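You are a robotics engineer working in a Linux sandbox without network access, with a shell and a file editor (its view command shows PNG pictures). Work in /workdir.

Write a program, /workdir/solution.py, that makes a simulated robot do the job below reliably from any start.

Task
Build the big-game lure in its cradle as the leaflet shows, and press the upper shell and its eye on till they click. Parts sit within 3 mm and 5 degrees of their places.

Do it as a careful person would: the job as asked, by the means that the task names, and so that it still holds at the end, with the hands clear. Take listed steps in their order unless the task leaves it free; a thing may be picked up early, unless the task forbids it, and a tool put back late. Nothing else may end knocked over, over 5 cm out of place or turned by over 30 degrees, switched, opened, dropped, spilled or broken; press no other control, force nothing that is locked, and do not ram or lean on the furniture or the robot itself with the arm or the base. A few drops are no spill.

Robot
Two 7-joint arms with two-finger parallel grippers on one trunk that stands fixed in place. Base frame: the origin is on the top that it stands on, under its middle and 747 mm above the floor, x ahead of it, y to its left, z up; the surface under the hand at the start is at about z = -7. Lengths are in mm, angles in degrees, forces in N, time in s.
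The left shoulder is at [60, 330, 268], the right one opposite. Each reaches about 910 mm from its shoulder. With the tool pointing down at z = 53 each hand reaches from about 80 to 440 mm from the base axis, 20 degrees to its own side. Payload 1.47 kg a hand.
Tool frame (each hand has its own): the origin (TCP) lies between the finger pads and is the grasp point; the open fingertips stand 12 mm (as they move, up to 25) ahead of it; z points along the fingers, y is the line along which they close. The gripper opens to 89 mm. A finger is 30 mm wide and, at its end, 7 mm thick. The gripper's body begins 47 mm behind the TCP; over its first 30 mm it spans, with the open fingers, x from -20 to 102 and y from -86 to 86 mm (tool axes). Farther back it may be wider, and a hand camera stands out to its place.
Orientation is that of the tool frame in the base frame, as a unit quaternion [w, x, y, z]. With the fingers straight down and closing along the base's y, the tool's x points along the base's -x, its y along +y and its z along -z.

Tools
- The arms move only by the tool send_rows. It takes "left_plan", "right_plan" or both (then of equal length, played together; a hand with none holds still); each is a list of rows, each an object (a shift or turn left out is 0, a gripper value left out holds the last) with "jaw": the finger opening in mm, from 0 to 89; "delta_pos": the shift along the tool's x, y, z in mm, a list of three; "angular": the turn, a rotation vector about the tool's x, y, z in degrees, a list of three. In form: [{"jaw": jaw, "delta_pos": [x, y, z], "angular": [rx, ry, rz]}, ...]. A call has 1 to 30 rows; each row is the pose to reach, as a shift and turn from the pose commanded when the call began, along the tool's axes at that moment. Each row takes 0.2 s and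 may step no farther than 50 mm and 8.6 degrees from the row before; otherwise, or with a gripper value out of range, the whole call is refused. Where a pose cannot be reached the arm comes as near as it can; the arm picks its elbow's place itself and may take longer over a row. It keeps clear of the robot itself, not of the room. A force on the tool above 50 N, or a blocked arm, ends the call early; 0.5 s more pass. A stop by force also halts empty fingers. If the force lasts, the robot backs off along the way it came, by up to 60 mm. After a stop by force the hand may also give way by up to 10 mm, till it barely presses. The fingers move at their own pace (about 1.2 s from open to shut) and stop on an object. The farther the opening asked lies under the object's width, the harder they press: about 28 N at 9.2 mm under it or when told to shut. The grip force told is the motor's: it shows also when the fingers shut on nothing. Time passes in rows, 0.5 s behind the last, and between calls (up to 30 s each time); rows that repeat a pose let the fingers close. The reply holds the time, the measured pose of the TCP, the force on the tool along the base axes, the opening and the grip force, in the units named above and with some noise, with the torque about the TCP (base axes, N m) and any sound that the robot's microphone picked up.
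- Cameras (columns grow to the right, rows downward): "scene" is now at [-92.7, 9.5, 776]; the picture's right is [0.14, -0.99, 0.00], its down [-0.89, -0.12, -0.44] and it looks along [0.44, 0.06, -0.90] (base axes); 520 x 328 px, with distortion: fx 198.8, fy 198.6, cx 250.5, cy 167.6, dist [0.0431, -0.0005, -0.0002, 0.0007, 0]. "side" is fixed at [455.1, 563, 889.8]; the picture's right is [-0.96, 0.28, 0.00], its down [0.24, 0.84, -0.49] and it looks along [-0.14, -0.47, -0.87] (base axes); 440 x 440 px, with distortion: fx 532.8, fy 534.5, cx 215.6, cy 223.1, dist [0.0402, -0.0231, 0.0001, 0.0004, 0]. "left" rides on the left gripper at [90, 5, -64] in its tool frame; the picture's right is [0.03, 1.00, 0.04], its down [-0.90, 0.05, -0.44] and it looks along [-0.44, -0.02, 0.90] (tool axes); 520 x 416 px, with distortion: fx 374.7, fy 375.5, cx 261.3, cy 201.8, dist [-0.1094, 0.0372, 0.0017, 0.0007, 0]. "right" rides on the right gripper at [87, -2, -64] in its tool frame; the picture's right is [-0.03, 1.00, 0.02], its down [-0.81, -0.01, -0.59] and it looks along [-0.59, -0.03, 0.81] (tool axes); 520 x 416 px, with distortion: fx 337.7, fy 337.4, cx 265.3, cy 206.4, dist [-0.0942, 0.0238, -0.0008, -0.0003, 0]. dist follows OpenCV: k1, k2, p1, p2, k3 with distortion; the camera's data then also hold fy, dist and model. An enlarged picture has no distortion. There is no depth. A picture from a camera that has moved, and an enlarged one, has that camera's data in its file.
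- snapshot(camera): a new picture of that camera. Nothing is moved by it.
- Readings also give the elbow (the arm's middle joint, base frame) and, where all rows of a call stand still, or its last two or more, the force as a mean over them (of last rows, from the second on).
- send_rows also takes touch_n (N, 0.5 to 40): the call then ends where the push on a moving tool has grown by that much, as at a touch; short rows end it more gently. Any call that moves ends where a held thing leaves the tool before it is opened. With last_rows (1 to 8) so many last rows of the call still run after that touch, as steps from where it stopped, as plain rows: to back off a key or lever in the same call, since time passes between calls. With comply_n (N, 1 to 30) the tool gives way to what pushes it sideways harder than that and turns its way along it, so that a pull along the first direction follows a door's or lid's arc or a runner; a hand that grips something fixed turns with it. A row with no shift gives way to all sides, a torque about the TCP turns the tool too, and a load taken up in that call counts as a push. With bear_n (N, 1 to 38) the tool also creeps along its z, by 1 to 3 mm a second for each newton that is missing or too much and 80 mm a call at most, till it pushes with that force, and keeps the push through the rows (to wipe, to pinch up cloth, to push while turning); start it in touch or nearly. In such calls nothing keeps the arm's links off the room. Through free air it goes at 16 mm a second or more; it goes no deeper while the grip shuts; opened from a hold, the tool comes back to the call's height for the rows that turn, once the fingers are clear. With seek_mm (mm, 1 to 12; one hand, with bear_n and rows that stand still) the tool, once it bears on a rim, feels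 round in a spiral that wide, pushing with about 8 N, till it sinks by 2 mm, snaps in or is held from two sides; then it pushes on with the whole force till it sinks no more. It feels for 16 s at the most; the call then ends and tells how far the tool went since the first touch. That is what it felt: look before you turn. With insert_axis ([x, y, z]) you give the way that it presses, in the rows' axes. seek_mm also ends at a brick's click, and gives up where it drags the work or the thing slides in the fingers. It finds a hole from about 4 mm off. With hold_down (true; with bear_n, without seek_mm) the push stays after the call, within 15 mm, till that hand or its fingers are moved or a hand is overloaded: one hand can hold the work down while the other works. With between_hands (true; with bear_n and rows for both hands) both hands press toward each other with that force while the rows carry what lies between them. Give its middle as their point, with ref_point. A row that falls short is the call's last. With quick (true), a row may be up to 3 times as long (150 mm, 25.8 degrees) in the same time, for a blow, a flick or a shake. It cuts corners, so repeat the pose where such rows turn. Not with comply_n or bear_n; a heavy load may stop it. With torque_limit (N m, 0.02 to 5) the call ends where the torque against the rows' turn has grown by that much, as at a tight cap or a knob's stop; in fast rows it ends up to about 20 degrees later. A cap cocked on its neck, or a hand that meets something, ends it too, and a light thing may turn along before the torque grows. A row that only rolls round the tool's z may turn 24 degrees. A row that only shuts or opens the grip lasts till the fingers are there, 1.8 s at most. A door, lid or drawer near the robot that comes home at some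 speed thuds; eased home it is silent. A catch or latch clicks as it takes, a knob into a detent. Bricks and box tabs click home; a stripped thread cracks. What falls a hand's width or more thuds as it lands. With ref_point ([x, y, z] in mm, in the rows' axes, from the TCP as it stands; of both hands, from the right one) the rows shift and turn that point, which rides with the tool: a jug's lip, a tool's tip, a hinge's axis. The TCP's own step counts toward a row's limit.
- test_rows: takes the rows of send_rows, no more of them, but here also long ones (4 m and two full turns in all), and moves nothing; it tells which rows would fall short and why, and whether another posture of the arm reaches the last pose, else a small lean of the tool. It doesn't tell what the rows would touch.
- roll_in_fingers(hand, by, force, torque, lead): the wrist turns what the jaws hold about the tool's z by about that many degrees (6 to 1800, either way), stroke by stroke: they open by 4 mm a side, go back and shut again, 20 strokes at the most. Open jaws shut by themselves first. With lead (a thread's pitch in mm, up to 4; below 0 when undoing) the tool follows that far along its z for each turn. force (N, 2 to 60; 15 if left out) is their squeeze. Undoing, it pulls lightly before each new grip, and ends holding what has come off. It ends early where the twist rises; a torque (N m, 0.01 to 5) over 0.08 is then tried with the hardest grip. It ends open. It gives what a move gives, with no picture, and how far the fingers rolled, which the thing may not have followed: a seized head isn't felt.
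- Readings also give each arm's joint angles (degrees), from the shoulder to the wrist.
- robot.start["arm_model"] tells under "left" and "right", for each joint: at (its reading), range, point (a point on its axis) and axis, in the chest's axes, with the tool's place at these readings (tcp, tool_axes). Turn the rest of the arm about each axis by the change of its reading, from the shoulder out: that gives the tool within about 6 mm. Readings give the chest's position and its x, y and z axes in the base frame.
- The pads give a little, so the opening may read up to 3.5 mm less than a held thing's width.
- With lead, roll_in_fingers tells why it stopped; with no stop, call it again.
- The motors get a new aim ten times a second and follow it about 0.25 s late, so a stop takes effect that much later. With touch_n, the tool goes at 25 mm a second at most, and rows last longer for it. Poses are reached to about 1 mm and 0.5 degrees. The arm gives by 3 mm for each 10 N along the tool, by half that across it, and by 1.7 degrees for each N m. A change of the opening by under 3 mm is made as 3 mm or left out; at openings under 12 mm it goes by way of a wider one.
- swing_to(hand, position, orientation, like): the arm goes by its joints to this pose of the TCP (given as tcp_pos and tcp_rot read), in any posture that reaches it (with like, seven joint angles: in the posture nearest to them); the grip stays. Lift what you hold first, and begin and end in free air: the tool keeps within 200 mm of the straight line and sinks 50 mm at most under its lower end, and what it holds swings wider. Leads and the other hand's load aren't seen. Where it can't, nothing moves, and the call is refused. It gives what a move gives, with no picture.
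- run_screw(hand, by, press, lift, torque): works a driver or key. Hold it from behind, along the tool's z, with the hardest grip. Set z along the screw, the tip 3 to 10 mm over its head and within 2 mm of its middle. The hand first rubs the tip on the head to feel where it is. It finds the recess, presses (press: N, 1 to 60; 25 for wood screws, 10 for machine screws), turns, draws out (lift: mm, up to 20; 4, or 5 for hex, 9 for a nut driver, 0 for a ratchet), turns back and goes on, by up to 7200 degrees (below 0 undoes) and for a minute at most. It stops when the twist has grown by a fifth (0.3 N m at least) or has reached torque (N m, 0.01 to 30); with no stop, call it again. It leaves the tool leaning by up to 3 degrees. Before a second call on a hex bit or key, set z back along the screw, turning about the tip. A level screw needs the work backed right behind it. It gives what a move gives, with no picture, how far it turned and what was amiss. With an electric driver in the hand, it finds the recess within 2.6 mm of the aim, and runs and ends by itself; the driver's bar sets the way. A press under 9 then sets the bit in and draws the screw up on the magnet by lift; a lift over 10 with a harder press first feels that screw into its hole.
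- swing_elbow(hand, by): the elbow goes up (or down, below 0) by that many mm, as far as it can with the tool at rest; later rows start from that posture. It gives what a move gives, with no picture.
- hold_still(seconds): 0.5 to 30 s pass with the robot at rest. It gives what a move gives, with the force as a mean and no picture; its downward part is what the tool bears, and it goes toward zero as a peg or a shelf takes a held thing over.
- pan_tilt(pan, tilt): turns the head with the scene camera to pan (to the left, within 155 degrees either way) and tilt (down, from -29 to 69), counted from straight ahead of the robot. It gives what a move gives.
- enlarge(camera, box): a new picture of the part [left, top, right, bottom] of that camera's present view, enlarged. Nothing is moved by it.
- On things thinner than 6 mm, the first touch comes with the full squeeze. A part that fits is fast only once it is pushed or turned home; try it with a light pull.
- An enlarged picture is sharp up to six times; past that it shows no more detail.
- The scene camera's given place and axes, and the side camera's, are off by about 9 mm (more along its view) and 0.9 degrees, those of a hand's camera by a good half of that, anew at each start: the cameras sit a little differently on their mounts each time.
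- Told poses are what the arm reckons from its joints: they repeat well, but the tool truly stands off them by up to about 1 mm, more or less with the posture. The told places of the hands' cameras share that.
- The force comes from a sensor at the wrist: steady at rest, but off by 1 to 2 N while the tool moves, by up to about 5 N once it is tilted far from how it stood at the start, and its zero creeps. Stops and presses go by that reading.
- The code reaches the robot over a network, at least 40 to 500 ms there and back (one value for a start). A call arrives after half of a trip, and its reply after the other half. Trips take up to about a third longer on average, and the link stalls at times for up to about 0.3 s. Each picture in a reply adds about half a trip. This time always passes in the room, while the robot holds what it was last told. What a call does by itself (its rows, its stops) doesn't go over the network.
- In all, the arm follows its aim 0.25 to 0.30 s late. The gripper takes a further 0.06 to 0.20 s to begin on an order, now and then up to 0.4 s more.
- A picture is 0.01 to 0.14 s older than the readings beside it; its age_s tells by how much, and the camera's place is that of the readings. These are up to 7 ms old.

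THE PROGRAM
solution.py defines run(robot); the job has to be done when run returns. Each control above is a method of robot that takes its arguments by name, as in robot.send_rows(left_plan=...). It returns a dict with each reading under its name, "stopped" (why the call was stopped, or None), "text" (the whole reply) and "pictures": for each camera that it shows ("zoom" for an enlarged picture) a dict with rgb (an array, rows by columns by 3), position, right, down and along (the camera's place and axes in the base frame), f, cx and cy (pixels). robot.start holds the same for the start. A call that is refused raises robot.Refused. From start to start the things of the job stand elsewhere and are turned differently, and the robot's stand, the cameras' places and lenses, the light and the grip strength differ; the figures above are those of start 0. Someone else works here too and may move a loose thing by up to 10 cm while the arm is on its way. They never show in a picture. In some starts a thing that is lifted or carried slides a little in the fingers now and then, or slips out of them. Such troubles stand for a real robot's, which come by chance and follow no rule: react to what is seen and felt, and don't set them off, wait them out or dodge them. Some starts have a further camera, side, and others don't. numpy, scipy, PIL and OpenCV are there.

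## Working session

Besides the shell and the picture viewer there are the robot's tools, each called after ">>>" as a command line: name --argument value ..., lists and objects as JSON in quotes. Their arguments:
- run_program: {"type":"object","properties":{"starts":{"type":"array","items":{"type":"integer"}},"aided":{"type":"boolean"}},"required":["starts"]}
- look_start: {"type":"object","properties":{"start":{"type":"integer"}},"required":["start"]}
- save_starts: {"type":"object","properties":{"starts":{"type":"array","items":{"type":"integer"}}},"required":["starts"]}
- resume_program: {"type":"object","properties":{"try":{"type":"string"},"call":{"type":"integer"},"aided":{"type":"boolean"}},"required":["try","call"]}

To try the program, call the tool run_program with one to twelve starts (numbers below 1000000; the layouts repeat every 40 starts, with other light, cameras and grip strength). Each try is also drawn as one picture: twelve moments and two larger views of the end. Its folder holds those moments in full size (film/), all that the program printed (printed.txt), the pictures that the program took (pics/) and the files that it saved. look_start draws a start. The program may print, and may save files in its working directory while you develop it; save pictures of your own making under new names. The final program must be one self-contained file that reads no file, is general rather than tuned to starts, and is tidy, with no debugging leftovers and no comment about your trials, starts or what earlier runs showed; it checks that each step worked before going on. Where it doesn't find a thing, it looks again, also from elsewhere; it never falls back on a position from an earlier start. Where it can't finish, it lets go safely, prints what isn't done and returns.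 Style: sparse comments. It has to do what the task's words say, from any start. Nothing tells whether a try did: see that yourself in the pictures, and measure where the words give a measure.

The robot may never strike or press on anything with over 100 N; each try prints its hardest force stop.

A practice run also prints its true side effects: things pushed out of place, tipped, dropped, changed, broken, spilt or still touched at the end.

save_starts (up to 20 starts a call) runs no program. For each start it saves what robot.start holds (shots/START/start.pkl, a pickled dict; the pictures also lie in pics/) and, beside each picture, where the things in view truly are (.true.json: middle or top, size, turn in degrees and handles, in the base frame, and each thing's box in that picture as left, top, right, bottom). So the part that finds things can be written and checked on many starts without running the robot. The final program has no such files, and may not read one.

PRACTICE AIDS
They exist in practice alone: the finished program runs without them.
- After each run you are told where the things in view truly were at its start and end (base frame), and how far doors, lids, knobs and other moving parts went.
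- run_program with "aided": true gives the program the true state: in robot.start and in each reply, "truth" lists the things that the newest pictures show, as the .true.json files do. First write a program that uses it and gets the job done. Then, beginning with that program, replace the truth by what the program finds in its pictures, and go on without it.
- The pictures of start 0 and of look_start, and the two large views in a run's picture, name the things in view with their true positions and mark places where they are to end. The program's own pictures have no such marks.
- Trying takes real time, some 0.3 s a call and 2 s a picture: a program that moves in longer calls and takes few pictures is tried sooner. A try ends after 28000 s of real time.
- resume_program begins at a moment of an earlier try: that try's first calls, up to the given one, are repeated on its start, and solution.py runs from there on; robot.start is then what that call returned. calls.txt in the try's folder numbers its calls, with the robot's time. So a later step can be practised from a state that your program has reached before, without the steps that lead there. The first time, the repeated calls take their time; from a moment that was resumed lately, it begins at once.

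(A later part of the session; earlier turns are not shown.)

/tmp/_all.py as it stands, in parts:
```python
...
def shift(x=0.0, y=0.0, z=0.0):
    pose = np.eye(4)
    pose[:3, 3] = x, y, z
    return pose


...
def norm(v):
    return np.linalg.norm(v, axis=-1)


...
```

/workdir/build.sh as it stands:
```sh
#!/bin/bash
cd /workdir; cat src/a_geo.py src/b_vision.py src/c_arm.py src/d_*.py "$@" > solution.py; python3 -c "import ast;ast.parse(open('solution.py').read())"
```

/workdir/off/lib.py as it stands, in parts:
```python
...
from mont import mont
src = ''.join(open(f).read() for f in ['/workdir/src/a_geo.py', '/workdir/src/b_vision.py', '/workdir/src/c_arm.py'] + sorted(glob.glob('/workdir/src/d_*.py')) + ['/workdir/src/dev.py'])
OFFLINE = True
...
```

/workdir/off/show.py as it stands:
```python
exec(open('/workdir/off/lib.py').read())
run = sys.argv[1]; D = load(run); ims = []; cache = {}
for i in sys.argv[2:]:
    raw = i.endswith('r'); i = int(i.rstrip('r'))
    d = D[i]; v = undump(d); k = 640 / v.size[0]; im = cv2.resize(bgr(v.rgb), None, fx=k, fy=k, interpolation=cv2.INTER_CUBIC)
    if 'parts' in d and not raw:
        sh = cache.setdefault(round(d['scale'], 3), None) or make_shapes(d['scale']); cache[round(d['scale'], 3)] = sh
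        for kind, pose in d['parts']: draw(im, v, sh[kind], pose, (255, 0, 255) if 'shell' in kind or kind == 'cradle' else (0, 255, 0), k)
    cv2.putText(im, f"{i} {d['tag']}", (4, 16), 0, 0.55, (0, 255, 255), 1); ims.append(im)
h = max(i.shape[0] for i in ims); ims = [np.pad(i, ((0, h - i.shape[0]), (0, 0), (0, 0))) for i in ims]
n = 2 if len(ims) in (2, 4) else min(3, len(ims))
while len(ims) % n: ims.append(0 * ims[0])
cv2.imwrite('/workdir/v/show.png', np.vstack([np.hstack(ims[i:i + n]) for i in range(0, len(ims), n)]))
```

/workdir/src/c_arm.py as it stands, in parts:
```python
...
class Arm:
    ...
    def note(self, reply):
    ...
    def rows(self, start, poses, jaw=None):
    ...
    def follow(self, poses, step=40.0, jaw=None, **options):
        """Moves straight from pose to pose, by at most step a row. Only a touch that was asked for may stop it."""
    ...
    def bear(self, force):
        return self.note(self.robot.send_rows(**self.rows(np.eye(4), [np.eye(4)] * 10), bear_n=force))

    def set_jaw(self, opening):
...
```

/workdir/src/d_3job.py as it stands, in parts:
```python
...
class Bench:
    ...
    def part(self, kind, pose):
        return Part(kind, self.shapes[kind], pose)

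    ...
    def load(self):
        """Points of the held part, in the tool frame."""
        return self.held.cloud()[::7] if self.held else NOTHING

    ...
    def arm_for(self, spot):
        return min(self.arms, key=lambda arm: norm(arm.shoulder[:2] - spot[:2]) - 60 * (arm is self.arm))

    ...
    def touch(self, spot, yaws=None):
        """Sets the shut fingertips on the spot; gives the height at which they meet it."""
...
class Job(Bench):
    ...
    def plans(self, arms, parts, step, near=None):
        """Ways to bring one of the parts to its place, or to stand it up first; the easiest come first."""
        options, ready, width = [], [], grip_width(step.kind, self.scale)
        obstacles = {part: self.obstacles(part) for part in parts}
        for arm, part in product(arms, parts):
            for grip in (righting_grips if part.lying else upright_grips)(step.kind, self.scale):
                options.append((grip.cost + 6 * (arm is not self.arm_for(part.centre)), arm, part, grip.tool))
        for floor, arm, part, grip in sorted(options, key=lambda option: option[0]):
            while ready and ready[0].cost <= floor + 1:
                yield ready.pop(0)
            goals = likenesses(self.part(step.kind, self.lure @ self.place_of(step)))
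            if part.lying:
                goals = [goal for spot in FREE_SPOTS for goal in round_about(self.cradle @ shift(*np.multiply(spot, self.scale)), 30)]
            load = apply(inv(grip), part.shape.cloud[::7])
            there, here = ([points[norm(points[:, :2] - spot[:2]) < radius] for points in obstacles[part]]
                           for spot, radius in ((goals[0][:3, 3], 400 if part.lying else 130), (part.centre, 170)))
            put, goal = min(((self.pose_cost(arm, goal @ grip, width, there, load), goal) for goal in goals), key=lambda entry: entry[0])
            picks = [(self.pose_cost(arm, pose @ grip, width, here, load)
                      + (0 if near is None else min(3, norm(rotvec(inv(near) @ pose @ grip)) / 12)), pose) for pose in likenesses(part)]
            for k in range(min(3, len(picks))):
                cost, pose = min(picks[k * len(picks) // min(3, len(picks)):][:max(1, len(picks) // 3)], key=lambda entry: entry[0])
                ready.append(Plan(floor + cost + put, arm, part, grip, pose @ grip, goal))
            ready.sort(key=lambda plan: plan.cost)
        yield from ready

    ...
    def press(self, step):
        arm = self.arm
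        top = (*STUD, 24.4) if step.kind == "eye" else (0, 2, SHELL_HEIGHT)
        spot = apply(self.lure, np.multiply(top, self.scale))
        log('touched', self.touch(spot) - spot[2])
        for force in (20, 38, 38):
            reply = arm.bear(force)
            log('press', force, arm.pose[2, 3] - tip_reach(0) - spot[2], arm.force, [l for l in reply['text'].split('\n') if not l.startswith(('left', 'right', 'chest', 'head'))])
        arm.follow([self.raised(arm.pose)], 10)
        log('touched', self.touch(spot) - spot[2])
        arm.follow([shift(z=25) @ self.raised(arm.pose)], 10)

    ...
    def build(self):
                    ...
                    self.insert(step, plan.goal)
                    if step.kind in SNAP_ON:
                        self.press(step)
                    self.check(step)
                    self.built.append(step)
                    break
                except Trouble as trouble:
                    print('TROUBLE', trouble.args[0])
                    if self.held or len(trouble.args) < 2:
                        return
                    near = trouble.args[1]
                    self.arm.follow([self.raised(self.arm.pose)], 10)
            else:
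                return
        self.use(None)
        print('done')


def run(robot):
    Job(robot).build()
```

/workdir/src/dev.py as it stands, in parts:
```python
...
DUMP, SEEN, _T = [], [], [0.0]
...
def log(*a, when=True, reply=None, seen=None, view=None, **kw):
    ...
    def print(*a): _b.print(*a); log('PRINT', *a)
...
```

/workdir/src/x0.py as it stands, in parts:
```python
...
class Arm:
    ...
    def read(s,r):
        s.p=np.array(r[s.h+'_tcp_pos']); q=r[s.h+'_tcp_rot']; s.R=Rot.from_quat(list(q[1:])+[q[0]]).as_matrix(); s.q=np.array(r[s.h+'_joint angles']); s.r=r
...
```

>>> run_program --starts '[7,10,3,15,35,22]' --aided true

```text
start 7: the program ran to its end; ended at 135 s after 103 calls; force stops 0; side effects: pressed on wallx+ with the arm or base; picture: runs/011_start7/film.png
truly, at the start (base frame, mm): lure cradle middle [282.0, -155.0, 16.0], turned -22.0 degrees; lower lure shell middle [210.0, 174.0, 22.0], turned -75.0 degrees; brass weight middle [506.0, -508.0, 23.0], turned 160.0 degrees; brass weight middle [428.0, -527.0, 23.0], turned -93.0 degrees; brass weight middle [334.0, -350.0, 23.0], turned -102.0 degrees; lure rattle middle [496.0, -438.0, 23.0], turned 128.0 degrees; lure rattle middle [366.0, -434.0, 23.0], turned -165.0 degrees; hook hanger middle [319.0, -416.0, 12.0], turned 12.0 degrees; hook hanger middle [458.0, -355.0, 21.0], turned 119.0 degrees; hook hanger middle [440.0, -473.0, 21.0], turned -109.0 degrees; diving lip middle [463.0, -456.0, 26.0], turned -82.0 degrees; upper lure shell middle [329.0, 193.0, 20.0], turned 141.0 degrees; lure eye middle [377.0, -526.0, 22.0], turned -72.0 degrees; lure fittings board middle [409.0, -431.0, 10.0], turned -72.0 degrees; lure leaflet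 middle [595.0, -74.0, 132.0], turned -74.0 degrees; orange t-shirt middle [538.0, -678.0, 31.0], its own corners (two of the hem, then the upper outer ends) [[561.0, -753.0, 1.0], [535.0, -685.0, 1.0], [622.0, -607.0, 0.0], [476.0, -749.0, 0.0]], the middle of its top edge [539.0, -591.0, 4.0], 21% lying open
truly, at the end (base frame, mm): lure cradle middle [282.0, -155.0, 16.0], turned -22.0 degrees; lower lure shell middle [210.0, 174.0, 22.0], turned -75.0 degrees; brass weight middle [506.0, -508.0, 23.0], turned 160.0 degrees; brass weight middle [428.0, -527.0, 23.0], turned -93.0 degrees; brass weight middle [334.0, -350.0, 23.0], turned -102.0 degrees; lure rattle middle [496.0, -438.0, 23.0], turned 128.0 degrees; lure rattle middle [366.0, -434.0, 23.0], turned -165.0 degrees; hook hanger middle [319.0, -416.0, 12.0], turned 12.0 degrees; hook hanger middle [458.0, -355.0, 21.0], turned 119.0 degrees; hook hanger middle [440.0, -473.0, 21.0], turned -109.0 degrees; diving lip middle [463.0, -456.0, 26.0], turned -82.0 degrees; upper lure shell middle [329.0, 193.0, 20.0], turned 141.0 degrees; lure eye middle [377.0, -526.0, 22.0], turned -72.0 degrees; lure body board middle [265.0, 185.0, 4.0], turned -75.0 degrees; folded orange t-shirt middle [267.0, -730.0, 31.0], turned -75.0 degrees; lure fittings board middle [409.0, -431.0, 10.0], turned -72.0 degrees
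TROUBLE the left arm did not arrive (stopped in row 7 (left hand): the arm was blocked (forearm on something outside); the commanded pose is now the measured one)

start 10: the program ran to its end; ended at 575 s after 486 calls; force stops 0; side effects: the hand isn't clear of lure rattle1; picture: runs/011_start10/film.png
truly, at the start (base frame, mm): lure cradle middle [323.0, 51.0, 10.0], turned 83.0 degrees; lower lure shell middle [417.0, 384.0, 14.0], turned 56.0 degrees; brass weight middle [199.0, -354.0, 6.0], turned -107.0 degrees; brass weight middle [303.0, -326.0, 15.0], turned 22.0 degrees; brass weight middle [339.0, -201.0, 15.0], turned -25.0 degrees; lure rattle middle [251.0, -176.0, 15.0], turned -71.0 degrees; lure rattle middle [371.0, -367.0, 6.0], turned -52.0 degrees; hook hanger middle [298.0, -218.0, 14.0], turned -93.0 degrees; hook hanger middle [349.0, -253.0, 14.0], turned 47.0 degrees; hook hanger middle [318.0, -184.0, 14.0], turned -79.0 degrees; diving lip middle [359.0, -312.0, 19.0], turned -82.0 degrees; upper lure shell middle [285.0, 357.0, 12.0], turned 63.0 degrees; lure eye middle [272.0, -349.0, 13.0], turned -78.0 degrees; lure leaflet middle [597.0, 10.0, 125.0], turned -97.0 degrees; orange t-shirt middle [336.0, -549.0, 25.0], its own corners (two of the hem, then the upper outer ends) [[333.0, -628.0, -6.0], [331.0, -556.0, -6.0], [438.0, -509.0, -6.0], [254.0, -596.0, -6.0]], the middle of its top edge [366.0, -468.0, -2.0], 21% lying open; lure fittings board middle [304.0, -258.0, 2.0], turned -78.0 degrees
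truly, at the end (base frame, mm): lure cradle middle [323.0, 51.0, 10.0], turned 83.0 degrees; lower lure shell middle [314.0, 53.0, 27.0], turned 82.0 degrees; brass weight middle [327.0, 49.0, 31.0], turned -168.0 degrees; brass weight middle [315.0, 0.0, 31.0], turned 76.0 degrees; brass weight middle [322.0, 25.0, 31.0], turned 64.0 degrees; lure rattle middle [310.0, 100.0, 31.0], turned -44.0 degrees; lure rattle middle [303.0, 70.0, 31.0], turned 105.0 degrees; hook hanger middle [300.0, -53.0, 30.0], turned -98.0 degrees; hook hanger middle [344.0, 79.0, 30.0], turned -8.0 degrees; hook hanger middle [329.0, 159.0, 30.0], turned 82.0 degrees; diving lip middle [352.0, 133.0, 32.0], turned 32.0 degrees; upper lure shell middle [314.0, 53.0, 43.0], turned 82.0 degrees; lure eye middle [272.0, -349.0, 13.0], turned -78.0 degrees; lure leaflet middle [597.0, 10.0, 125.0], turned -97.0 degrees; orange t-shirt middle [336.0, -549.0, 25.0], its own corners (two of the hem, then the upper outer ends) [[333.0, -628.0, -6.0], [331.0, -556.0, -6.0], [438.0, -509.0, -6.0], [254.0, -596.0, -6.0]], the middle of its top edge [366.0, -468.0, -2.0], 21% lying open; lure body board middle [360.0, 353.0, -3.0], turned -90.0 degrees
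TROUBLE the left arm did not arrive (out of reach)

start 3: the program ran to its end; ended at 658 s after 479 calls; force stops 0; side effects: the hand isn't clear of lure weight1; picture: runs/011_start3/film.png
truly, at the start (base frame, mm): lure cradle middle [248.0, -82.0, 6.0], turned 3.0 degrees; lower lure shell middle [396.0, 213.0, 12.0], turned -113.0 degrees; brass weight middle [268.0, -445.0, 13.0], turned -30.0 degrees; brass weight middle [311.0, -418.0, 13.0], turned 40.0 degrees; brass weight middle [226.0, -302.0, 13.0], turned -94.0 degrees; lure rattle middle [262.0, -245.0, 13.0], turned -2.0 degrees; lure rattle middle [171.0, -292.0, 3.0], turned 50.0 degrees; hook hanger middle [321.0, -363.0, 12.0], turned -15.0 degrees; hook hanger middle [224.0, -423.0, 12.0], turned -111.0 degrees; hook hanger middle [316.0, -256.0, 12.0], turned 105.0 degrees; diving lip middle [294.0, -403.0, 17.0], turned -105.0 degrees; upper lure shell middle [287.0, 271.0, 10.0], turned 67.0 degrees; lure eye middle [184.0, -402.0, 13.0], turned -105.0 degrees; lure leaflet middle [554.0, -58.0, 124.0], turned -105.0 degrees; folded orange t-shirt middle [16.0, -587.0, 22.0], turned -96.0 degrees; folded orange t-shirt middle [26.0, -585.0, 1.0], turned -98.0 degrees
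truly, at the end (base frame, mm): lure cradle middle [248.0, -82.0, 6.0], turned 3.0 degrees; lower lure shell middle [247.0, -74.0, 22.0], turned 3.0 degrees; brass weight middle [200.0, -83.0, 25.0], turned 13.0 degrees; brass weight middle [223.0, -85.0, 25.0], turned 74.0 degrees; brass weight middle [246.0, -85.0, 25.0], turned 37.0 degrees; lure rattle middle [259.0, -61.0, 25.0], turned 29.0 degrees; lure rattle middle [288.0, -62.0, 25.0], turned 176.0 degrees; hook hanger middle [274.0, -96.0, 24.0], turned -85.0 degrees; hook hanger middle [151.0, -79.0, 24.0], turned -177.0 degrees; hook hanger middle [342.0, -69.0, 24.0], turned 3.0 degrees; diving lip middle [324.0, -95.0, 26.0], turned -47.0 degrees; upper lure shell middle [247.0, -74.0, 36.0], turned 3.0 degrees; lure eye middle [184.0, -402.0, 13.0], turned -105.0 degrees; lure fittings board middle [256.0, -339.0, 1.0], turned -105.0 degrees; lure leaflet middle [554.0, -58.0, 124.0], turned -105.0 degrees; orange t-shirt middle [288.0, -633.0, 23.0], its own corners (two of the hem, then the upper outer ends) [[283.0, -712.0, -8.0], [283.0, -640.0, -8.0], [391.0, -596.0, -8.0], [205.0, -678.0, -8.0]], the middle of its top edge [320.0, -553.0, -4.0], 21% lying open
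TROUBLE the left arm did not arrive (out of reach)

start 15: the program ran to its end; ended at 674 s after 483 calls; force stops 0; side effects: the hand isn't clear of lure weight2; picture: runs/011_start15/film.png
truly, at the start (base frame, mm): lure cradle middle [277.0, 14.0, 14.0], turned -24.0 degrees; lower lure shell middle [390.0, 358.0, 20.0], turned -138.0 degrees; brass weight middle [350.0, -224.0, 21.0], turned 151.0 degrees; brass weight middle [297.0, -373.0, 21.0], turned -176.0 degrees; brass weight middle [398.0, -335.0, 21.0], turned -4.0 degrees; lure rattle middle [395.0, -163.0, 11.0], turned 24.0 degrees; lure rattle middle [319.0, -160.0, 11.0], turned -103.0 degrees; hook hanger middle [282.0, -198.0, 19.0], turned 8.0 degrees; hook hanger middle [316.0, -286.0, 19.0], turned 29.0 degrees; hook hanger middle [291.0, -316.0, 19.0], turned -174.0 degrees; diving lip middle [362.0, -307.0, 25.0], turned -92.0 degrees; upper lure shell middle [276.0, 371.0, 18.0], turned 55.0 degrees; lure eye middle [266.0, -368.0, 19.0], turned -80.0 degrees; lure leaflet middle [560.0, 0.0, 130.0], turned -92.0 degrees; orange t-shirt middle [366.0, -551.0, 29.0], its own corners (two of the hem, then the upper outer ends) [[368.0, -630.0, -2.0], [361.0, -558.0, -2.0], [466.0, -505.0, -2.0], [288.0, -604.0, -2.0]], the middle of its top edge [391.0, -468.0, 2.0], 21% lying open; lure fittings board middle [310.0, -278.0, 7.0], turned -80.0 degrees
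truly, at the end (base frame, mm): lure cradle middle [277.0, 14.0, 14.0], turned -24.0 degrees; lower lure shell middle [282.0, 19.0, 32.0], turned -23.0 degrees; brass weight middle [230.0, 34.0, 35.0], turned -158.0 degrees; brass weight middle [274.0, 8.0, 35.0], turned -20.0 degrees; brass weight middle [252.0, 20.0, 35.0], turned 138.0 degrees; lure rattle middle [301.0, 26.0, 35.0], turned -47.0 degrees; lure rattle middle [329.0, 11.0, 35.0], turned -134.0 degrees; hook hanger middle [381.0, -23.0, 34.0], turned -24.0 degrees; hook hanger middle [299.0, -16.0, 34.0], turned -114.0 degrees; hook hanger middle [182.0, 62.0, 34.0], turned 156.0 degrees; diving lip middle [349.0, -39.0, 36.0], turned -75.0 degrees; upper lure shell middle [282.0, 19.0, 48.0], turned -23.0 degrees; lure eye middle [266.0, -368.0, 19.0], turned -80.0 degrees; lure leaflet middle [560.0, 0.0, 130.0], turned -92.0 degrees; orange t-shirt middle [366.0, -551.0, 29.0], its own corners (two of the hem, then the upper outer ends) [[368.0, -630.0, -2.0], [361.0, -558.0, -2.0], [466.0, -505.0, -2.0], [288.0, -604.0, -2.0]], the middle of its top edge [391.0, -468.0, 2.0], 21% lying open; lure fittings board middle [310.0, -278.0, 7.0], turned -80.0 degrees
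TROUBLE the left arm did not arrive (out of reach)

start 35: the program ran to its end; ended at 238 s after 193 calls; force stops 0; side effects: none; picture: runs/011_start35/film.png
truly, at the start (base frame, mm): lure cradle middle [258.0, -1.0, 16.0], turned -41.0 degrees; lower lure shell middle [307.0, 252.0, 21.0], turned -77.0 degrees; brass weight middle [330.0, -223.0, 16.0], turned 115.0 degrees; brass weight middle [383.0, -210.0, 22.0], turned 103.0 degrees; brass weight middle [259.0, -341.0, 22.0], turned 143.0 degrees; lure rattle middle [402.0, -297.0, 7.0], turned 84.0 degrees; lure rattle middle [399.0, -266.0, 8.0], turned 78.0 degrees; hook hanger middle [285.0, -167.0, 21.0], turned 86.0 degrees; hook hanger middle [383.0, -237.0, 21.0], turned 30.0 degrees; hook hanger middle [238.0, -258.0, 21.0], turned -147.0 degrees; diving lip middle [330.0, -314.0, 26.0], turned -96.0 degrees; upper lure shell middle [383.0, 275.0, 19.0], turned 86.0 degrees; lure eye middle [235.0, -328.0, 21.0], turned -99.0 degrees; lure leaflet middle [602.0, 72.0, 132.0], turned -93.0 degrees; lure fittings board middle [299.0, -265.0, 10.0], turned -99.0 degrees; orange t-shirt middle [333.0, -554.0, 31.0], its own corners (two of the hem, then the upper outer ends) [[330.0, -633.0, 1.0], [328.0, -561.0, 0.0], [436.0, -515.0, 0.0], [251.0, -601.0, 0.0]], the middle of its top edge [364.0, -473.0, 4.0], 21% lying open
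truly, at the end (base frame, mm): lure cradle middle [258.0, -1.0, 16.0], turned -41.0 degrees; lower lure shell middle [264.0, 6.0, 33.0], turned -41.0 degrees; brass weight middle [330.0, -223.0, 16.0], turned 115.0 degrees; brass weight middle [219.0, 35.0, 37.0], turned 49.0 degrees; brass weight middle [253.0, -365.0, 9.0], turned -152.0 degrees; lure rattle middle [402.0, -297.0, 7.0], turned 84.0 degrees; lure rattle middle [399.0, -266.0, 8.0], turned 78.0 degrees; hook hanger middle [285.0, -167.0, 21.0], turned 86.0 degrees; hook hanger middle [383.0, -237.0, 21.0], turned 30.0 degrees; hook hanger middle [238.0, -258.0, 21.0], turned -147.0 degrees; diving lip middle [330.0, -314.0, 26.0], turned -96.0 degrees; upper lure shell middle [383.0, 275.0, 19.0], turned 86.0 degrees; lure eye middle [235.0, -328.0, 21.0], turned -99.0 degrees; lure fittings board middle [299.0, -265.0, 10.0], turned -99.0 degrees; orange t-shirt middle [333.0, -554.0, 31.0], its own corners (two of the hem, then the upper outer ends) [[330.0, -633.0, 1.0], [328.0, -561.0, 0.0], [436.0, -515.0, 0.0], [251.0, -601.0, 0.0]], the middle of its top edge [364.0, -473.0, 4.0], 21% lying open; folded orange t-shirt middle [70.0, -511.0, 9.0], turned -97.0 degrees
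TROUBLE the right arm did not arrive (stopped in row 7 (right hand): the held thing left the tool; the commanded pose is now the measured one)

start 22: the program ran to its end; ended at 207 s after 129 calls; force stops 0; side effects: none; picture: runs/011_start22/film.png
truly, at the start (base frame, mm): lure cradle middle [259.0, 30.0, 13.0], turned -169.0 degrees; lower lure shell middle [189.0, 291.0, 18.0], turned 98.0 degrees; brass weight middle [276.0, -379.0, 10.0], turned -103.0 degrees; brass weight middle [253.0, -238.0, 10.0], turned -16.0 degrees; brass weight middle [304.0, -180.0, 19.0], turned 162.0 degrees; lure rattle middle [429.0, -300.0, 19.0], turned 176.0 degrees; lure rattle middle [241.0, -175.0, 10.0], turned 146.0 degrees; hook hanger middle [380.0, -206.0, 18.0], turned -76.0 degrees; hook hanger middle [287.0, -234.0, 18.0], turned 5.0 degrees; hook hanger middle [358.0, -285.0, 18.0], turned 165.0 degrees; diving lip middle [391.0, -281.0, 23.0], turned -85.0 degrees; upper lure shell middle [301.0, 333.0, 16.0], turned -48.0 degrees; lure eye middle [310.0, -344.0, 19.0], turned -80.0 degrees; lure leaflet middle [552.0, -8.0, 130.0], turned -83.0 degrees; orange t-shirt middle [465.0, -523.0, 29.0], its own corners (two of the hem, then the upper outer ends) [[484.0, -600.0, -2.0], [462.0, -531.0, -2.0], [552.0, -457.0, -2.0], [399.0, -591.0, -2.0]], the middle of its top edge [471.0, -437.0, 2.0], 21% lying open; lure fittings board middle [348.0, -259.0, 7.0], turned -80.0 degrees
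truly, at the end (base frame, mm): lure cradle middle [259.0, 30.0, 13.0], turned -169.0 degrees; lower lure shell middle [189.0, 291.0, 18.0], turned 98.0 degrees; brass weight middle [276.0, -379.0, 10.0], turned -103.0 degrees; brass weight middle [253.0, -238.0, 10.0], turned -16.0 degrees; brass weight middle [304.0, -180.0, 19.0], turned 162.0 degrees; lure rattle middle [429.0, -300.0, 19.0], turned 176.0 degrees; lure rattle middle [241.0, -175.0, 10.0], turned 146.0 degrees; hook hanger middle [380.0, -206.0, 18.0], turned -76.0 degrees; hook hanger middle [287.0, -234.0, 18.0], turned 5.0 degrees; hook hanger middle [358.0, -285.0, 18.0], turned 165.0 degrees; diving lip middle [391.0, -281.0, 23.0], turned -85.0 degrees; upper lure shell middle [301.0, 333.0, 16.0], turned -48.0 degrees; lure eye middle [310.0, -344.0, 19.0], turned -80.0 degrees; lure body board middle [248.0, 307.0, 2.0], turned -73.0 degrees
TROUBLE the right arm finds no way
```

```bash
cd /workdir; for s in 10 3 15; do echo "== $s"; grep -E "seen|calibrated|lowered|CHECK|touched|press|REPLY|TEST|swing|swung|PRINT" runs/011_start$s/log.txt | cut -c1-330; done
```

```text
== 10
43 seen [315.13 51.07 13.33|0.0 0.0 82.6] 0.54
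52 calibrated [-2.37 6.09 -10.15|0.2 0.2 -0.2] [315.08 51.10 13.86|0.0 0.0 82.6] 283.57 0.54
103 seen [313.84 51.86 14.27|0.0 0.0 82.4] 0.34
112 calibrated [-1.49 -0.49 -0.19|-0.4 -0.1 0.1] [313.81 51.82 13.81|0.0 0.0 82.4] 283.71 0.39
161 lowered True [-0.13 0.38 0.39|-0.1 0.2 0.1] [-0.2 -0.2  0.2]
168   view 6 CHECK lower shell 0.91 [-0.27 -0.47 -0.07|0.2 0.1 -0.0]
206 lowered True [0.60 -0.11 0.82|0.0 0.4 -0.2] [0.2 0.4 0.2]
209   view 12 CHECK weight at -50 mm 0.83 [0.02 0.02 -0.67|-0.1 -0.0 -0.3]
239 lowered True [0.16 0.05 1.03|-0.2 0.1 -0.2] [0.1 0.2 0. ]
242   view 18 CHECK weight at -26 mm 0.84 [-0.02 -0.14 -0.80|0.1 -0.0 -0.1]
277 lowered True [0.24 -0.14 0.24|-0.1 -0.0 -0.0] [-0.1  0.4  0.4]
280   view 24 CHECK weight at -2 mm 0.90 [0.03 -0.06 -0.42|0.0 0.1 0.2]
315 lowered True [0.45 0.83 0.25|0.1 0.1 0.0] [-0.2  0.1  0.4]
318   view 30 CHECK rattle at 14 mm 0.85 [0.09 -0.17 -0.73|0.2 0.0 -0.2]
352 lowered True [0.20 -0.15 -9.31|0.1 0.1 0.3] [-0.3 -0.1  0.2]
360 lowered True [0.48 -0.28 -0.21|0.1 -0.0 -0.1] [-0.2  0.1  0.6]
363   view 37 CHECK rattle at 44 mm 0.89 [0.01 0.07 0.27|-0.1 -0.0 0.2]
395 lowered True [0.30 0.21 -2.30|-0.2 -0.2 -0.1] [-0.3  0.2  0.6]
403 lowered True [0.62 0.43 0.86|0.1 0.4 0.3] [0.1 0.1 0.4]
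406   view 44 CHECK hanger at 91 mm 0.66 [-0.03 0.15 -0.13|-0.1 -0.1 -0.2]
442 lowered True [0.50 -0.04 0.80|0.0 -0.1 0.3] [-0.2 -0.1  0.2]
445   view 50 CHECK hanger at 28 mm 0.83 [0.00 -0.02 -0.55|-0.0 -0.0 -0.4]
474 lowered True [-0.33 -0.12 -1.25|-0.3 -0.0 0.2] [-0.3  0.3  0. ]
477   view 56 CHECK hanger at -91 mm 0.54 [-0.02 -0.05 -0.48|0.0 -0.0 -0.3]
507 lowered True [-0.46 0.36 -13.94|0.2 -0.0 -0.3] [-0.2  0.   0.8]
515 lowered True [-0.57 -0.64 -1.54|-0.2 -0.3 0.2] [-0.2  0.1  0.6]
519   view 63 CHECK lip 0.65 [0.00 0.32 0.47|0.2 0.0 0.2]
554 lowered True [0.27 -0.59 -1.08|0.1 0.1 0.3] [-0.4 -0.5  0.4]
566 touched 1.38
569 press 20 0.88 [-5.8  5.  20.5] ['t: 568.7']
571 REPLY {'heard': 'snap'}
571 press 38 -0.42 [-11.3  10.8  37.7] ['t: 571.4', 'heard: snap']
574 press 38 -0.52 [-11.2  10.8  37.7] ['t: 574.0']
575 PRINT TROUBLE the left arm did not arrive (out of reach)
== 3
50 seen [247.64 -74.87 10.10|0.0 0.0 2.8] 0.16
62 calibrated [7.11 -3.93 -8.12|-0.1 0.1 0.2] [247.64 -74.87 10.05|0.0 0.0 2.8] 254.66 0.16
117 seen [247.81 -74.72 10.60|0.0 0.0 2.8] 0.17
130 calibrated [0.46 -2.19 2.86|-0.1 -0.0 0.2] [247.77 -74.74 10.20|0.0 0.0 2.8] 254.66 0.21
186 lowered True [0.33 0.17 -0.19|0.1 0.3 0.1] [-0.3  0.1  0.3]
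193   view 6 CHECK lower shell 0.92 [0.01 -0.05 0.11|0.3 -0.0 -0.1]
232 lowered True [0.50 0.14 1.25|0.3 0.2 0.1] [-0.3 -0.2  0.5]
235   view 12 CHECK weight at -50 mm 0.87 [0.18 -0.14 -0.62|0.1 0.2 0.1]
273 lowered True [0.08 -0.35 1.21|0.3 0.3 0.1] [-0.6 -0.5  0.7]
276   view 18 CHECK weight at -26 mm 0.90 [-0.00 0.18 -0.69|-0.2 -0.1 0.0]
312 lowered True [-0.05 0.12 1.09|-0.5 -0.2 -0.0] [-0.1 -0.3  0.2]
316   view 24 CHECK weight at -2 mm 0.84 [0.23 0.23 -0.50|-0.2 0.2 0.1]
356 lowered True [0.80 0.35 0.35|0.1 0.0 0.2] [-0.3 -0.4  0.1]
359   view 30 CHECK rattle at 14 mm 0.91 [0.05 -0.07 -0.66|0.0 0.0 -0.6]
398 lowered True [-4.37 0.13 -7.55|-0.0 -0.1 0.0] [0.1 0.  0.7]
405 lowered True [-4.35 0.13 -8.63|-0.0 -0.1 0.3] [0.3 0.6 0.4]
414 lowered True [-0.53 0.32 0.32|-0.1 0.0 0.0] [0.  0.4 0.6]
417   view 38 CHECK rattle at 44 mm 0.83 [0.17 0.17 -0.46|-0.1 0.1 0.8]
452 lowered True [-0.42 -0.60 1.00|-0.1 -0.1 -0.3] [-0.4  0.2  0.2]
456   view 44 CHECK hanger at 91 mm 0.81 [-0.03 -0.06 -0.11|0.1 -0.1 -0.6]
492 lowered True [-0.02 0.18 -1.77|0.1 0.0 -0.1] [-0.2 -0.2 -0.2]
497   view 50 CHECK hanger at 28 mm 0.81 [0.00 -0.11 -0.31|0.1 -0.1 1.4]
504 swung [-35. -25.   0. 140.   9.  60.  36.] [-61. -47.  29. 170.  30.  66.  18.]
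544 lowered True [-0.33 0.59 1.14|0.1 0.1 -0.2] [-0.8  0.3  0. ]
547   view 56 CHECK hanger at -91 mm 0.67 [-0.31 -0.21 0.03|0.2 -0.3 -0.2]
555 swung [-17. -25.   0. 140.   0.  50. -12.] [  8. -46. -30. 171. -26.  54.   8.]
583 lowered True [2.18 0.35 -11.69|-0.1 0.2 -0.3] [-0.6  0.3  0.5]
592 lowered True [0.89 -0.14 -0.28|-0.3 0.1 -0.3] [-0.8  0.3  0. ]
596   view 63 CHECK lip 0.79 [-0.06 0.11 1.96|0.4 -0.1 -1.1]
636 lowered True [0.26 -0.81 -1.55|-0.0 -0.1 -0.0] [0.  0.1 0.9]
648 touched 1.30
651 press 20 0.60 [-2.6  7.2 19.8] ['t: 650.8']
654 REPLY {'heard': 'snap'}
654 press 38 -1.00 [-6.1 13.4 36.7] ['t: 653.5', 'heard: snap']
656 press 38 -1.00 [-6.6 14.4 38.9] ['t: 656.2']
658 PRINT TROUBLE the left arm did not arrive (out of reach)
== 15
50 seen [280.62 21.97 18.81|0.0 0.0 -24.1] 0.42
62 calibrated [-4.08 -6.36 0.40|0.1 0.5 0.5] [280.62 21.97 18.75|0.0 0.0 -24.1] 287.34 0.43
117 seen [280.39 21.42 18.17|0.0 0.0 -24.1] 0.34
130 calibrated [1.35 -2.22 -0.78|0.1 0.6 -0.2] [280.40 21.43 18.32|0.0 0.0 -24.1] 287.32 0.35
192 lowered True [0.38 0.35 0.14|-0.0 0.1 -0.1] [ 0.1 -0.3  0.3]
199   view 6 CHECK lower shell 0.93 [0.20 -0.20 0.55|0.1 -0.0 0.2]
243 lowered True [0.32 0.06 0.62|0.2 -0.0 0.0] [-0.2  0.1  0.2]
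246   view 12 CHECK weight at -50 mm 0.85 [-0.18 -0.04 -0.48|0.1 -0.2 0.2]
289 lowered True [0.16 -0.23 0.74|-0.2 -0.0 0.4] [-0.2 -0.3  0.5]
292   view 18 CHECK weight at -26 mm 0.93 [-0.00 -0.05 -0.48|0.1 0.0 0.4]
336 lowered True [-0.09 0.79 0.75|0.1 0.1 0.2] [ 0.  -0.1 -0.1]
340   view 24 CHECK weight at -2 mm 0.95 [0.01 0.05 -0.83|-0.0 -0.0 0.3]
377 lowered True [0.31 0.17 0.65|0.0 -0.2 -0.1] [ 0.4 -0.3  0.5]
381   view 30 CHECK rattle at 14 mm 0.91 [-0.10 0.01 -0.39|-0.0 -0.1 -0.1]
414 lowered True [0.43 -0.28 0.37|-0.1 -0.1 -0.1] [-0.1 -0.8  0.3]
418   view 36 CHECK rattle at 44 mm 0.90 [-0.03 0.09 -0.82|-0.1 0.0 -0.6]
451 lowered True [-0.14 0.36 -1.92|-0.0 0.1 0.2] [ 0.1 -0.4  0.3]
457 lowered True [0.33 0.12 0.24|0.2 0.0 -0.3] [ 0.  -0.6  0.5]
461   view 43 CHECK hanger at 91 mm 0.88 [0.00 -0.02 -0.51|0.0 -0.1 -0.6]
500 lowered True [0.12 -0.09 -1.41|-0.3 0.2 -0.2] [-0.3 -0.2  0.1]
503   view 49 CHECK hanger at 28 mm 0.75 [-0.02 0.12 0.12|-0.1 -0.1 -0.3]
548 lowered True [-0.63 -0.07 -1.70|0.0 -0.0 -0.1] [-0.1 -0.2  0.3]
552   view 55 CHECK hanger at -91 mm 0.74 [-0.03 0.02 -0.43|-0.0 -0.1 -1.0]
592 lowered True [-0.32 -0.17 -13.93|0.1 0.2 0.2] [-0.4 -0.2  0.9]
602 lowered True [-0.06 -0.47 0.34|0.1 0.1 0.1] [-0.4 -0.3  0.7]
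606   view 62 CHECK lip 0.74 [0.02 0.36 -0.63|0.4 -0.0 -1.0]
650 lowered True [0.54 0.31 -0.78|0.1 -0.1 -0.2] [0.2 0.  0.7]
664 touched 1.04
667 press 20 0.34 [-4.4  5.8 20.4] ['t: 666.6']
669 REPLY {'heard': 'snap'}
669 press 38 -0.96 [-9.2 12.9 37.3] ['t: 669.4', 'heard: snap']
672 press 38 -0.96 [-9.8 14.2 39.9] ['t: 672.2']
674 PRINT TROUBLE the left arm did not arrive (out of reach)
```

```bash
cd /workdir && for s in 7 22 35; do echo "== $s"; tail -n 12 runs/011_start$s/log.txt | grep -v loose | cut -c1-260; done; tail -3 runs/011_start7/calls.txt | cut -c1-300
```

```text
== 7
9 room [508.08 -122.52 -5.00|0.0 0.0 16.0] [   0.97    0.25    0.   -705.78   -0.25    0.97    0.   -453.67]
44 seen [284.40 -147.36 20.14|0.0 0.0 -22.2] 0.35
56 calibrated [-2.58 2.05 -3.80|-0.3 -0.0 0.4] [284.40 -147.36 20.14|0.0 0.0 -22.2] 277.55 0.35
61   view 1 survey [ 294.4  -422.36] 0
105 seen [284.41 -147.33 20.35|0.0 0.0 -22.1] 0.32
116 calibrated [-5.51 1.43 3.97|0.2 -0.2 -0.0] [284.41 -147.33 20.34|0.0 0.0 -22.1] 277.45 0.32
123   view 2 survey [294.41 127.67] 0
123 plan lower shell left 1.50 tool [217.77 144.49 37.66|179.7 0.1 -75.6] grip [30.83 0.00 10.42|180.0 0.0 0.0] put [312.97 -158.95 48.23|180.0 0.0 -22.1]
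135 REPLY {'stopped': 'stopped in row 7 (left hand): the arm was blocked (forearm on something outside); the commanded pose is now the measured one', 'the left forearm leant on something, up to 193 N': '', 'hardest press of base, trunk or arm so far': '174 N',
135 PRINT TROUBLE the left arm did not arrive (stopped in row 7 (left hand): the arm was blocked (forearm on something outside); the commanded pose is now the measured one)
== 22
184 TEST 17 right hand would fall short: row 9, 10, 11, 12 (row 9: the arm would meet the robot's body; short by 40.0 mm and 6.0 degrees; another posture of the arm reaches the last pose)
184 plan lower shell right 8.78 tool [191.01 275.48 34.06|-179.8 -0.1 97.6] grip [-14.68 0.00 10.92|180.0 0.0 0.0] put [274.73 25.16 44.39|180.0 0.0 -169.3]
184 TEST 9 right hand would fall short: row 8, 9 (row 8: the arm would meet the other arm; short by 57.0 mm and 16.0 degrees; no clear posture reaches the last pose from here)
184 TEST 9 right hand would fall short: row 8, 9 (row 8: the arm would meet the other arm; short by 57.0 mm and 16.0 degrees; no clear posture reaches the last pose from here)
184 TEST 9 right hand would fall short: row 9 (row 9: the arm would meet the other arm; short by 80.0 mm and 4.0 degrees; no clear posture reaches the last pose from here; it does with the tool turned by [7.0, 1
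184 TEST 9 right hand would fall short: row 7, 8, 9 (row 7: the arm would meet the other arm; short by 18.0 mm and 5.0 degrees; no clear posture reaches the last pose from here)
184 TEST 9 right hand would fall short: row 9 (row 9: the arm would meet the other arm; short by 59.0 mm and 17.0 degrees; no clear posture reaches the last pose from here; it does with the tool turned by [1.0, 
184 TEST 9 right hand would fall short: row 8, 9 (row 8: the arm would meet the other arm; short by 64.0 mm and 16.0 degrees; no clear posture reaches the last pose from here)
201   view 3 examine lower shell 0.75 [188.55 290.54 23.29|-0.2 -0.0 97.7] moved [-0.43  0.51  0.12] foot 9.30
201 TEST 2 right hand would fall short: row 1, 2 (row 1: the arm would meet the other arm; short by 61.0 mm and 35.0 degrees; another posture of the arm reaches the last pose)
206 TEST 2 right hand would fall short: row 1, 2 (row 1: the arm would meet the other arm; short by 61.0 mm and 35.0 degrees; another posture of the arm reaches the last pose)
206 PRINT TROUBLE the right arm finds no way
== 35
205   view 10 work 0.94 [-0.13 0.22 -0.01|-0.2 0.1 -0.1]
212 lowered True [0.56 0.17 1.05|0.1 0.2 -0.1] [ 0.  -0.2  0.8]
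215   view 11 work 0.91 [-1.18 0.22 0.29|-0.1 0.1 0.1]
215   view 12 CHECK weight at -50 mm 0.83 [0.01 0.02 -0.86|-0.0 0.0 0.4]
215 plan weight at -26 mm right 1.64 tool [260.61 -340.58 50.81|180.0 9.8 0.3] grip [4.33 0.00 43.53|180.0 10.0 0.0] put [238.38 12.38 67.57|180.0 10.0 -51.5]
222 swung [ -4. -25.   0. 140.  -0.  54.  76.] [-31. -56.  33. 174.  31.  60.  53.]
222   view 13 examine weight 0.88 [258.22 -340.20 8.56|0.1 0.1 -0.2] moved [1.84 0.4  1.3 ] foot 9.36
225   view 14 examine weight 0.89 [258.40 -340.49 8.38|-0.0 0.1 -8.3] moved [ 0.19 -0.27 -0.18] foot 9.18
225 plan weight at -26 mm right 1.70 tool [262.81 -340.35 51.91|180.0 10.1 1.7] grip [4.33 0.00 43.53|180.0 10.0 0.0] put [238.38 12.38 67.57|180.0 10.0 -51.5]
236 gripped 13.70 13.64 from 29.64 off [-0.49 -0.07 0.71|0.3 0.0 0.1] [0.1 0.4 0.3]
238 REPLY {'stopped': 'stopped in row 7 (right hand): the held thing left the tool; the commanded pose is now the measured one', 'stopped in row 7 (right hand)': 'the held thing left the tool; the commanded pose is now the measured one'}
238 PRINT TROUBLE the right arm did not arrive (stopped in row 7 (right hand): the held thing left the tool; the commanded pose is now the measured one)
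101 133.0 s test_rows
102 133.1 s test_rows
103 134.9 s send_rows
```

```bash
cd /workdir
python3 - <<'E'
p='src/dev.py'; s=open(p).read()
s=s.replace('''    def run(robot):
        try: _run(robot)
        finally: _pk.dump(DUMP, open('dump.pkl', 'wb'))
''','''    CALLS = []
    class _Rec:
        def __init__(s, r): s._r, s._last = r, r.start
        def __getattr__(s, n):
            f = getattr(s._r, n)
            if n not in ('send_rows', 'swing_to', 'swing_elbow', 'test_rows'): return f
            def g(**k):
                c = dict(name=n, args=k, before={a: b for a, b in s._last.items() if a.startswith(('left', 'right', 't')) and a not in ('text', 'truth')}); CALLS.append(c)
                try: r = f(**k)
                except s._r.Refused as e: c['refused'] = str(e); raise
                c['after'] = {a: b for a, b in r.items() if a not in ('pictures', 'truth')}
                if n != 'test_rows': s._last = r
                return r
            return g
    def run(robot):
        try: _run(_Rec(robot))
        finally: _pk.dump(DUMP, open('dump.pkl', 'wb')); _pk.dump((robot.start['arm_model'], robot.start['chest position'], CALLS), open('calls.pkl', 'wb'))
''')
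open(p,'w').write(s)
p='src/c_arm.py'; s=open(p).read()
s=s.replace('''        return self.note(self.robot.send_rows(**self.rows(np.eye(4), [np.eye(4)] * 10), bear_n=force))
''','''        """Pushes along the fingers with the force and lets up again; tells whether something clicked."""
        reply = self.note(self.robot.send_rows(**self.rows(np.eye(4), [np.eye(4)] * 10), bear_n=force))
        log('bear', force, self.pose, self.force)
        back = shift(z=-0.3 * norm(self.force) - 4)
        self.note(self.robot.send_rows(**self.rows(np.eye(4), [back, back])))
        return bool(reply.get("heard"))
''')
open(p,'w').write(s)
p='src/d_3job.py'; s=open(p).read()
a=s.index('        for force in (20, 38, 38):'); b=s.index("        log('touched', self.touch(spot) - spot[2])\n        arm.follow([shift(z=25)")
s=s[:a]+"        arm.bear(38)\n"+s[b:]
s=s.replace("6 * (arm is not self.arm_for(part.centre))","20 * (arm is not self.arm_for(part.centre))")
s=s.replace('''                    if self.held or len(trouble.args) < 2:
''','''                    if self.held and 'left the tool' in trouble.args[0]:
                        self.held, trouble.args = None, (0, self.arm.pose[:3, 3])
                    if self.held or len(trouble.args) < 2:
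''')
open(p,'w').write(s)
E
./build.sh src/dev.py; python3 -c "
import pickle; s=pickle.load(open('shots/7/start.pkl','rb')); print(s['arm_model']['left']); print(s['arm_model']['right']['range'])"
```

```text
{'at': [44.18, 6.86, 6.94, 92.03, -0.83, 81.15, -128.81], 'range': [[-175.0, 175.0], [-116.0, 118.0], [-175.0, 175.0], [-3.0, 181.0], [-175.0, 175.0], [-95.0, 178.0], [-175.0, 175.0]], 'point': [[60.0, 330.0, 0.0], [60.0, 330.0, 0.0], [85.1, 305.6, 290.9], [117.8, 265.0, 284.7], [338.2, -7.3, 308.6], [338.2, -7.3, 308.6], [385.8, -66.6, 211.6]], 'axis': [[0.0, 0.0, -1.0], [0.697, 0.7171, 0.0], [-0.0857, 0.0832, -0.9928], [0.7778, 0.6283, -0.0144], [-0.6192, 0.7701, 0.1537], [0.7793, 0.6266, -0.0002], [0.0001, 0.0002, 1.0]], 'slides': [False, False, False, False, False, False, False], 'tcp': [385.8, -66.6, 61.9], 'tool_axes': [[-1.0, 0.0001, 0.0001], [0.0001, 1.0, -0.0002], [-0.0001, -0.0002, -1.0]]}
[[-175.0, 175.0], [-116.0, 118.0], [-175.0, 175.0], [-3.0, 181.0], [-175.0, 175.0], [-95.0, 178.0], [-175.0, 175.0]]
```

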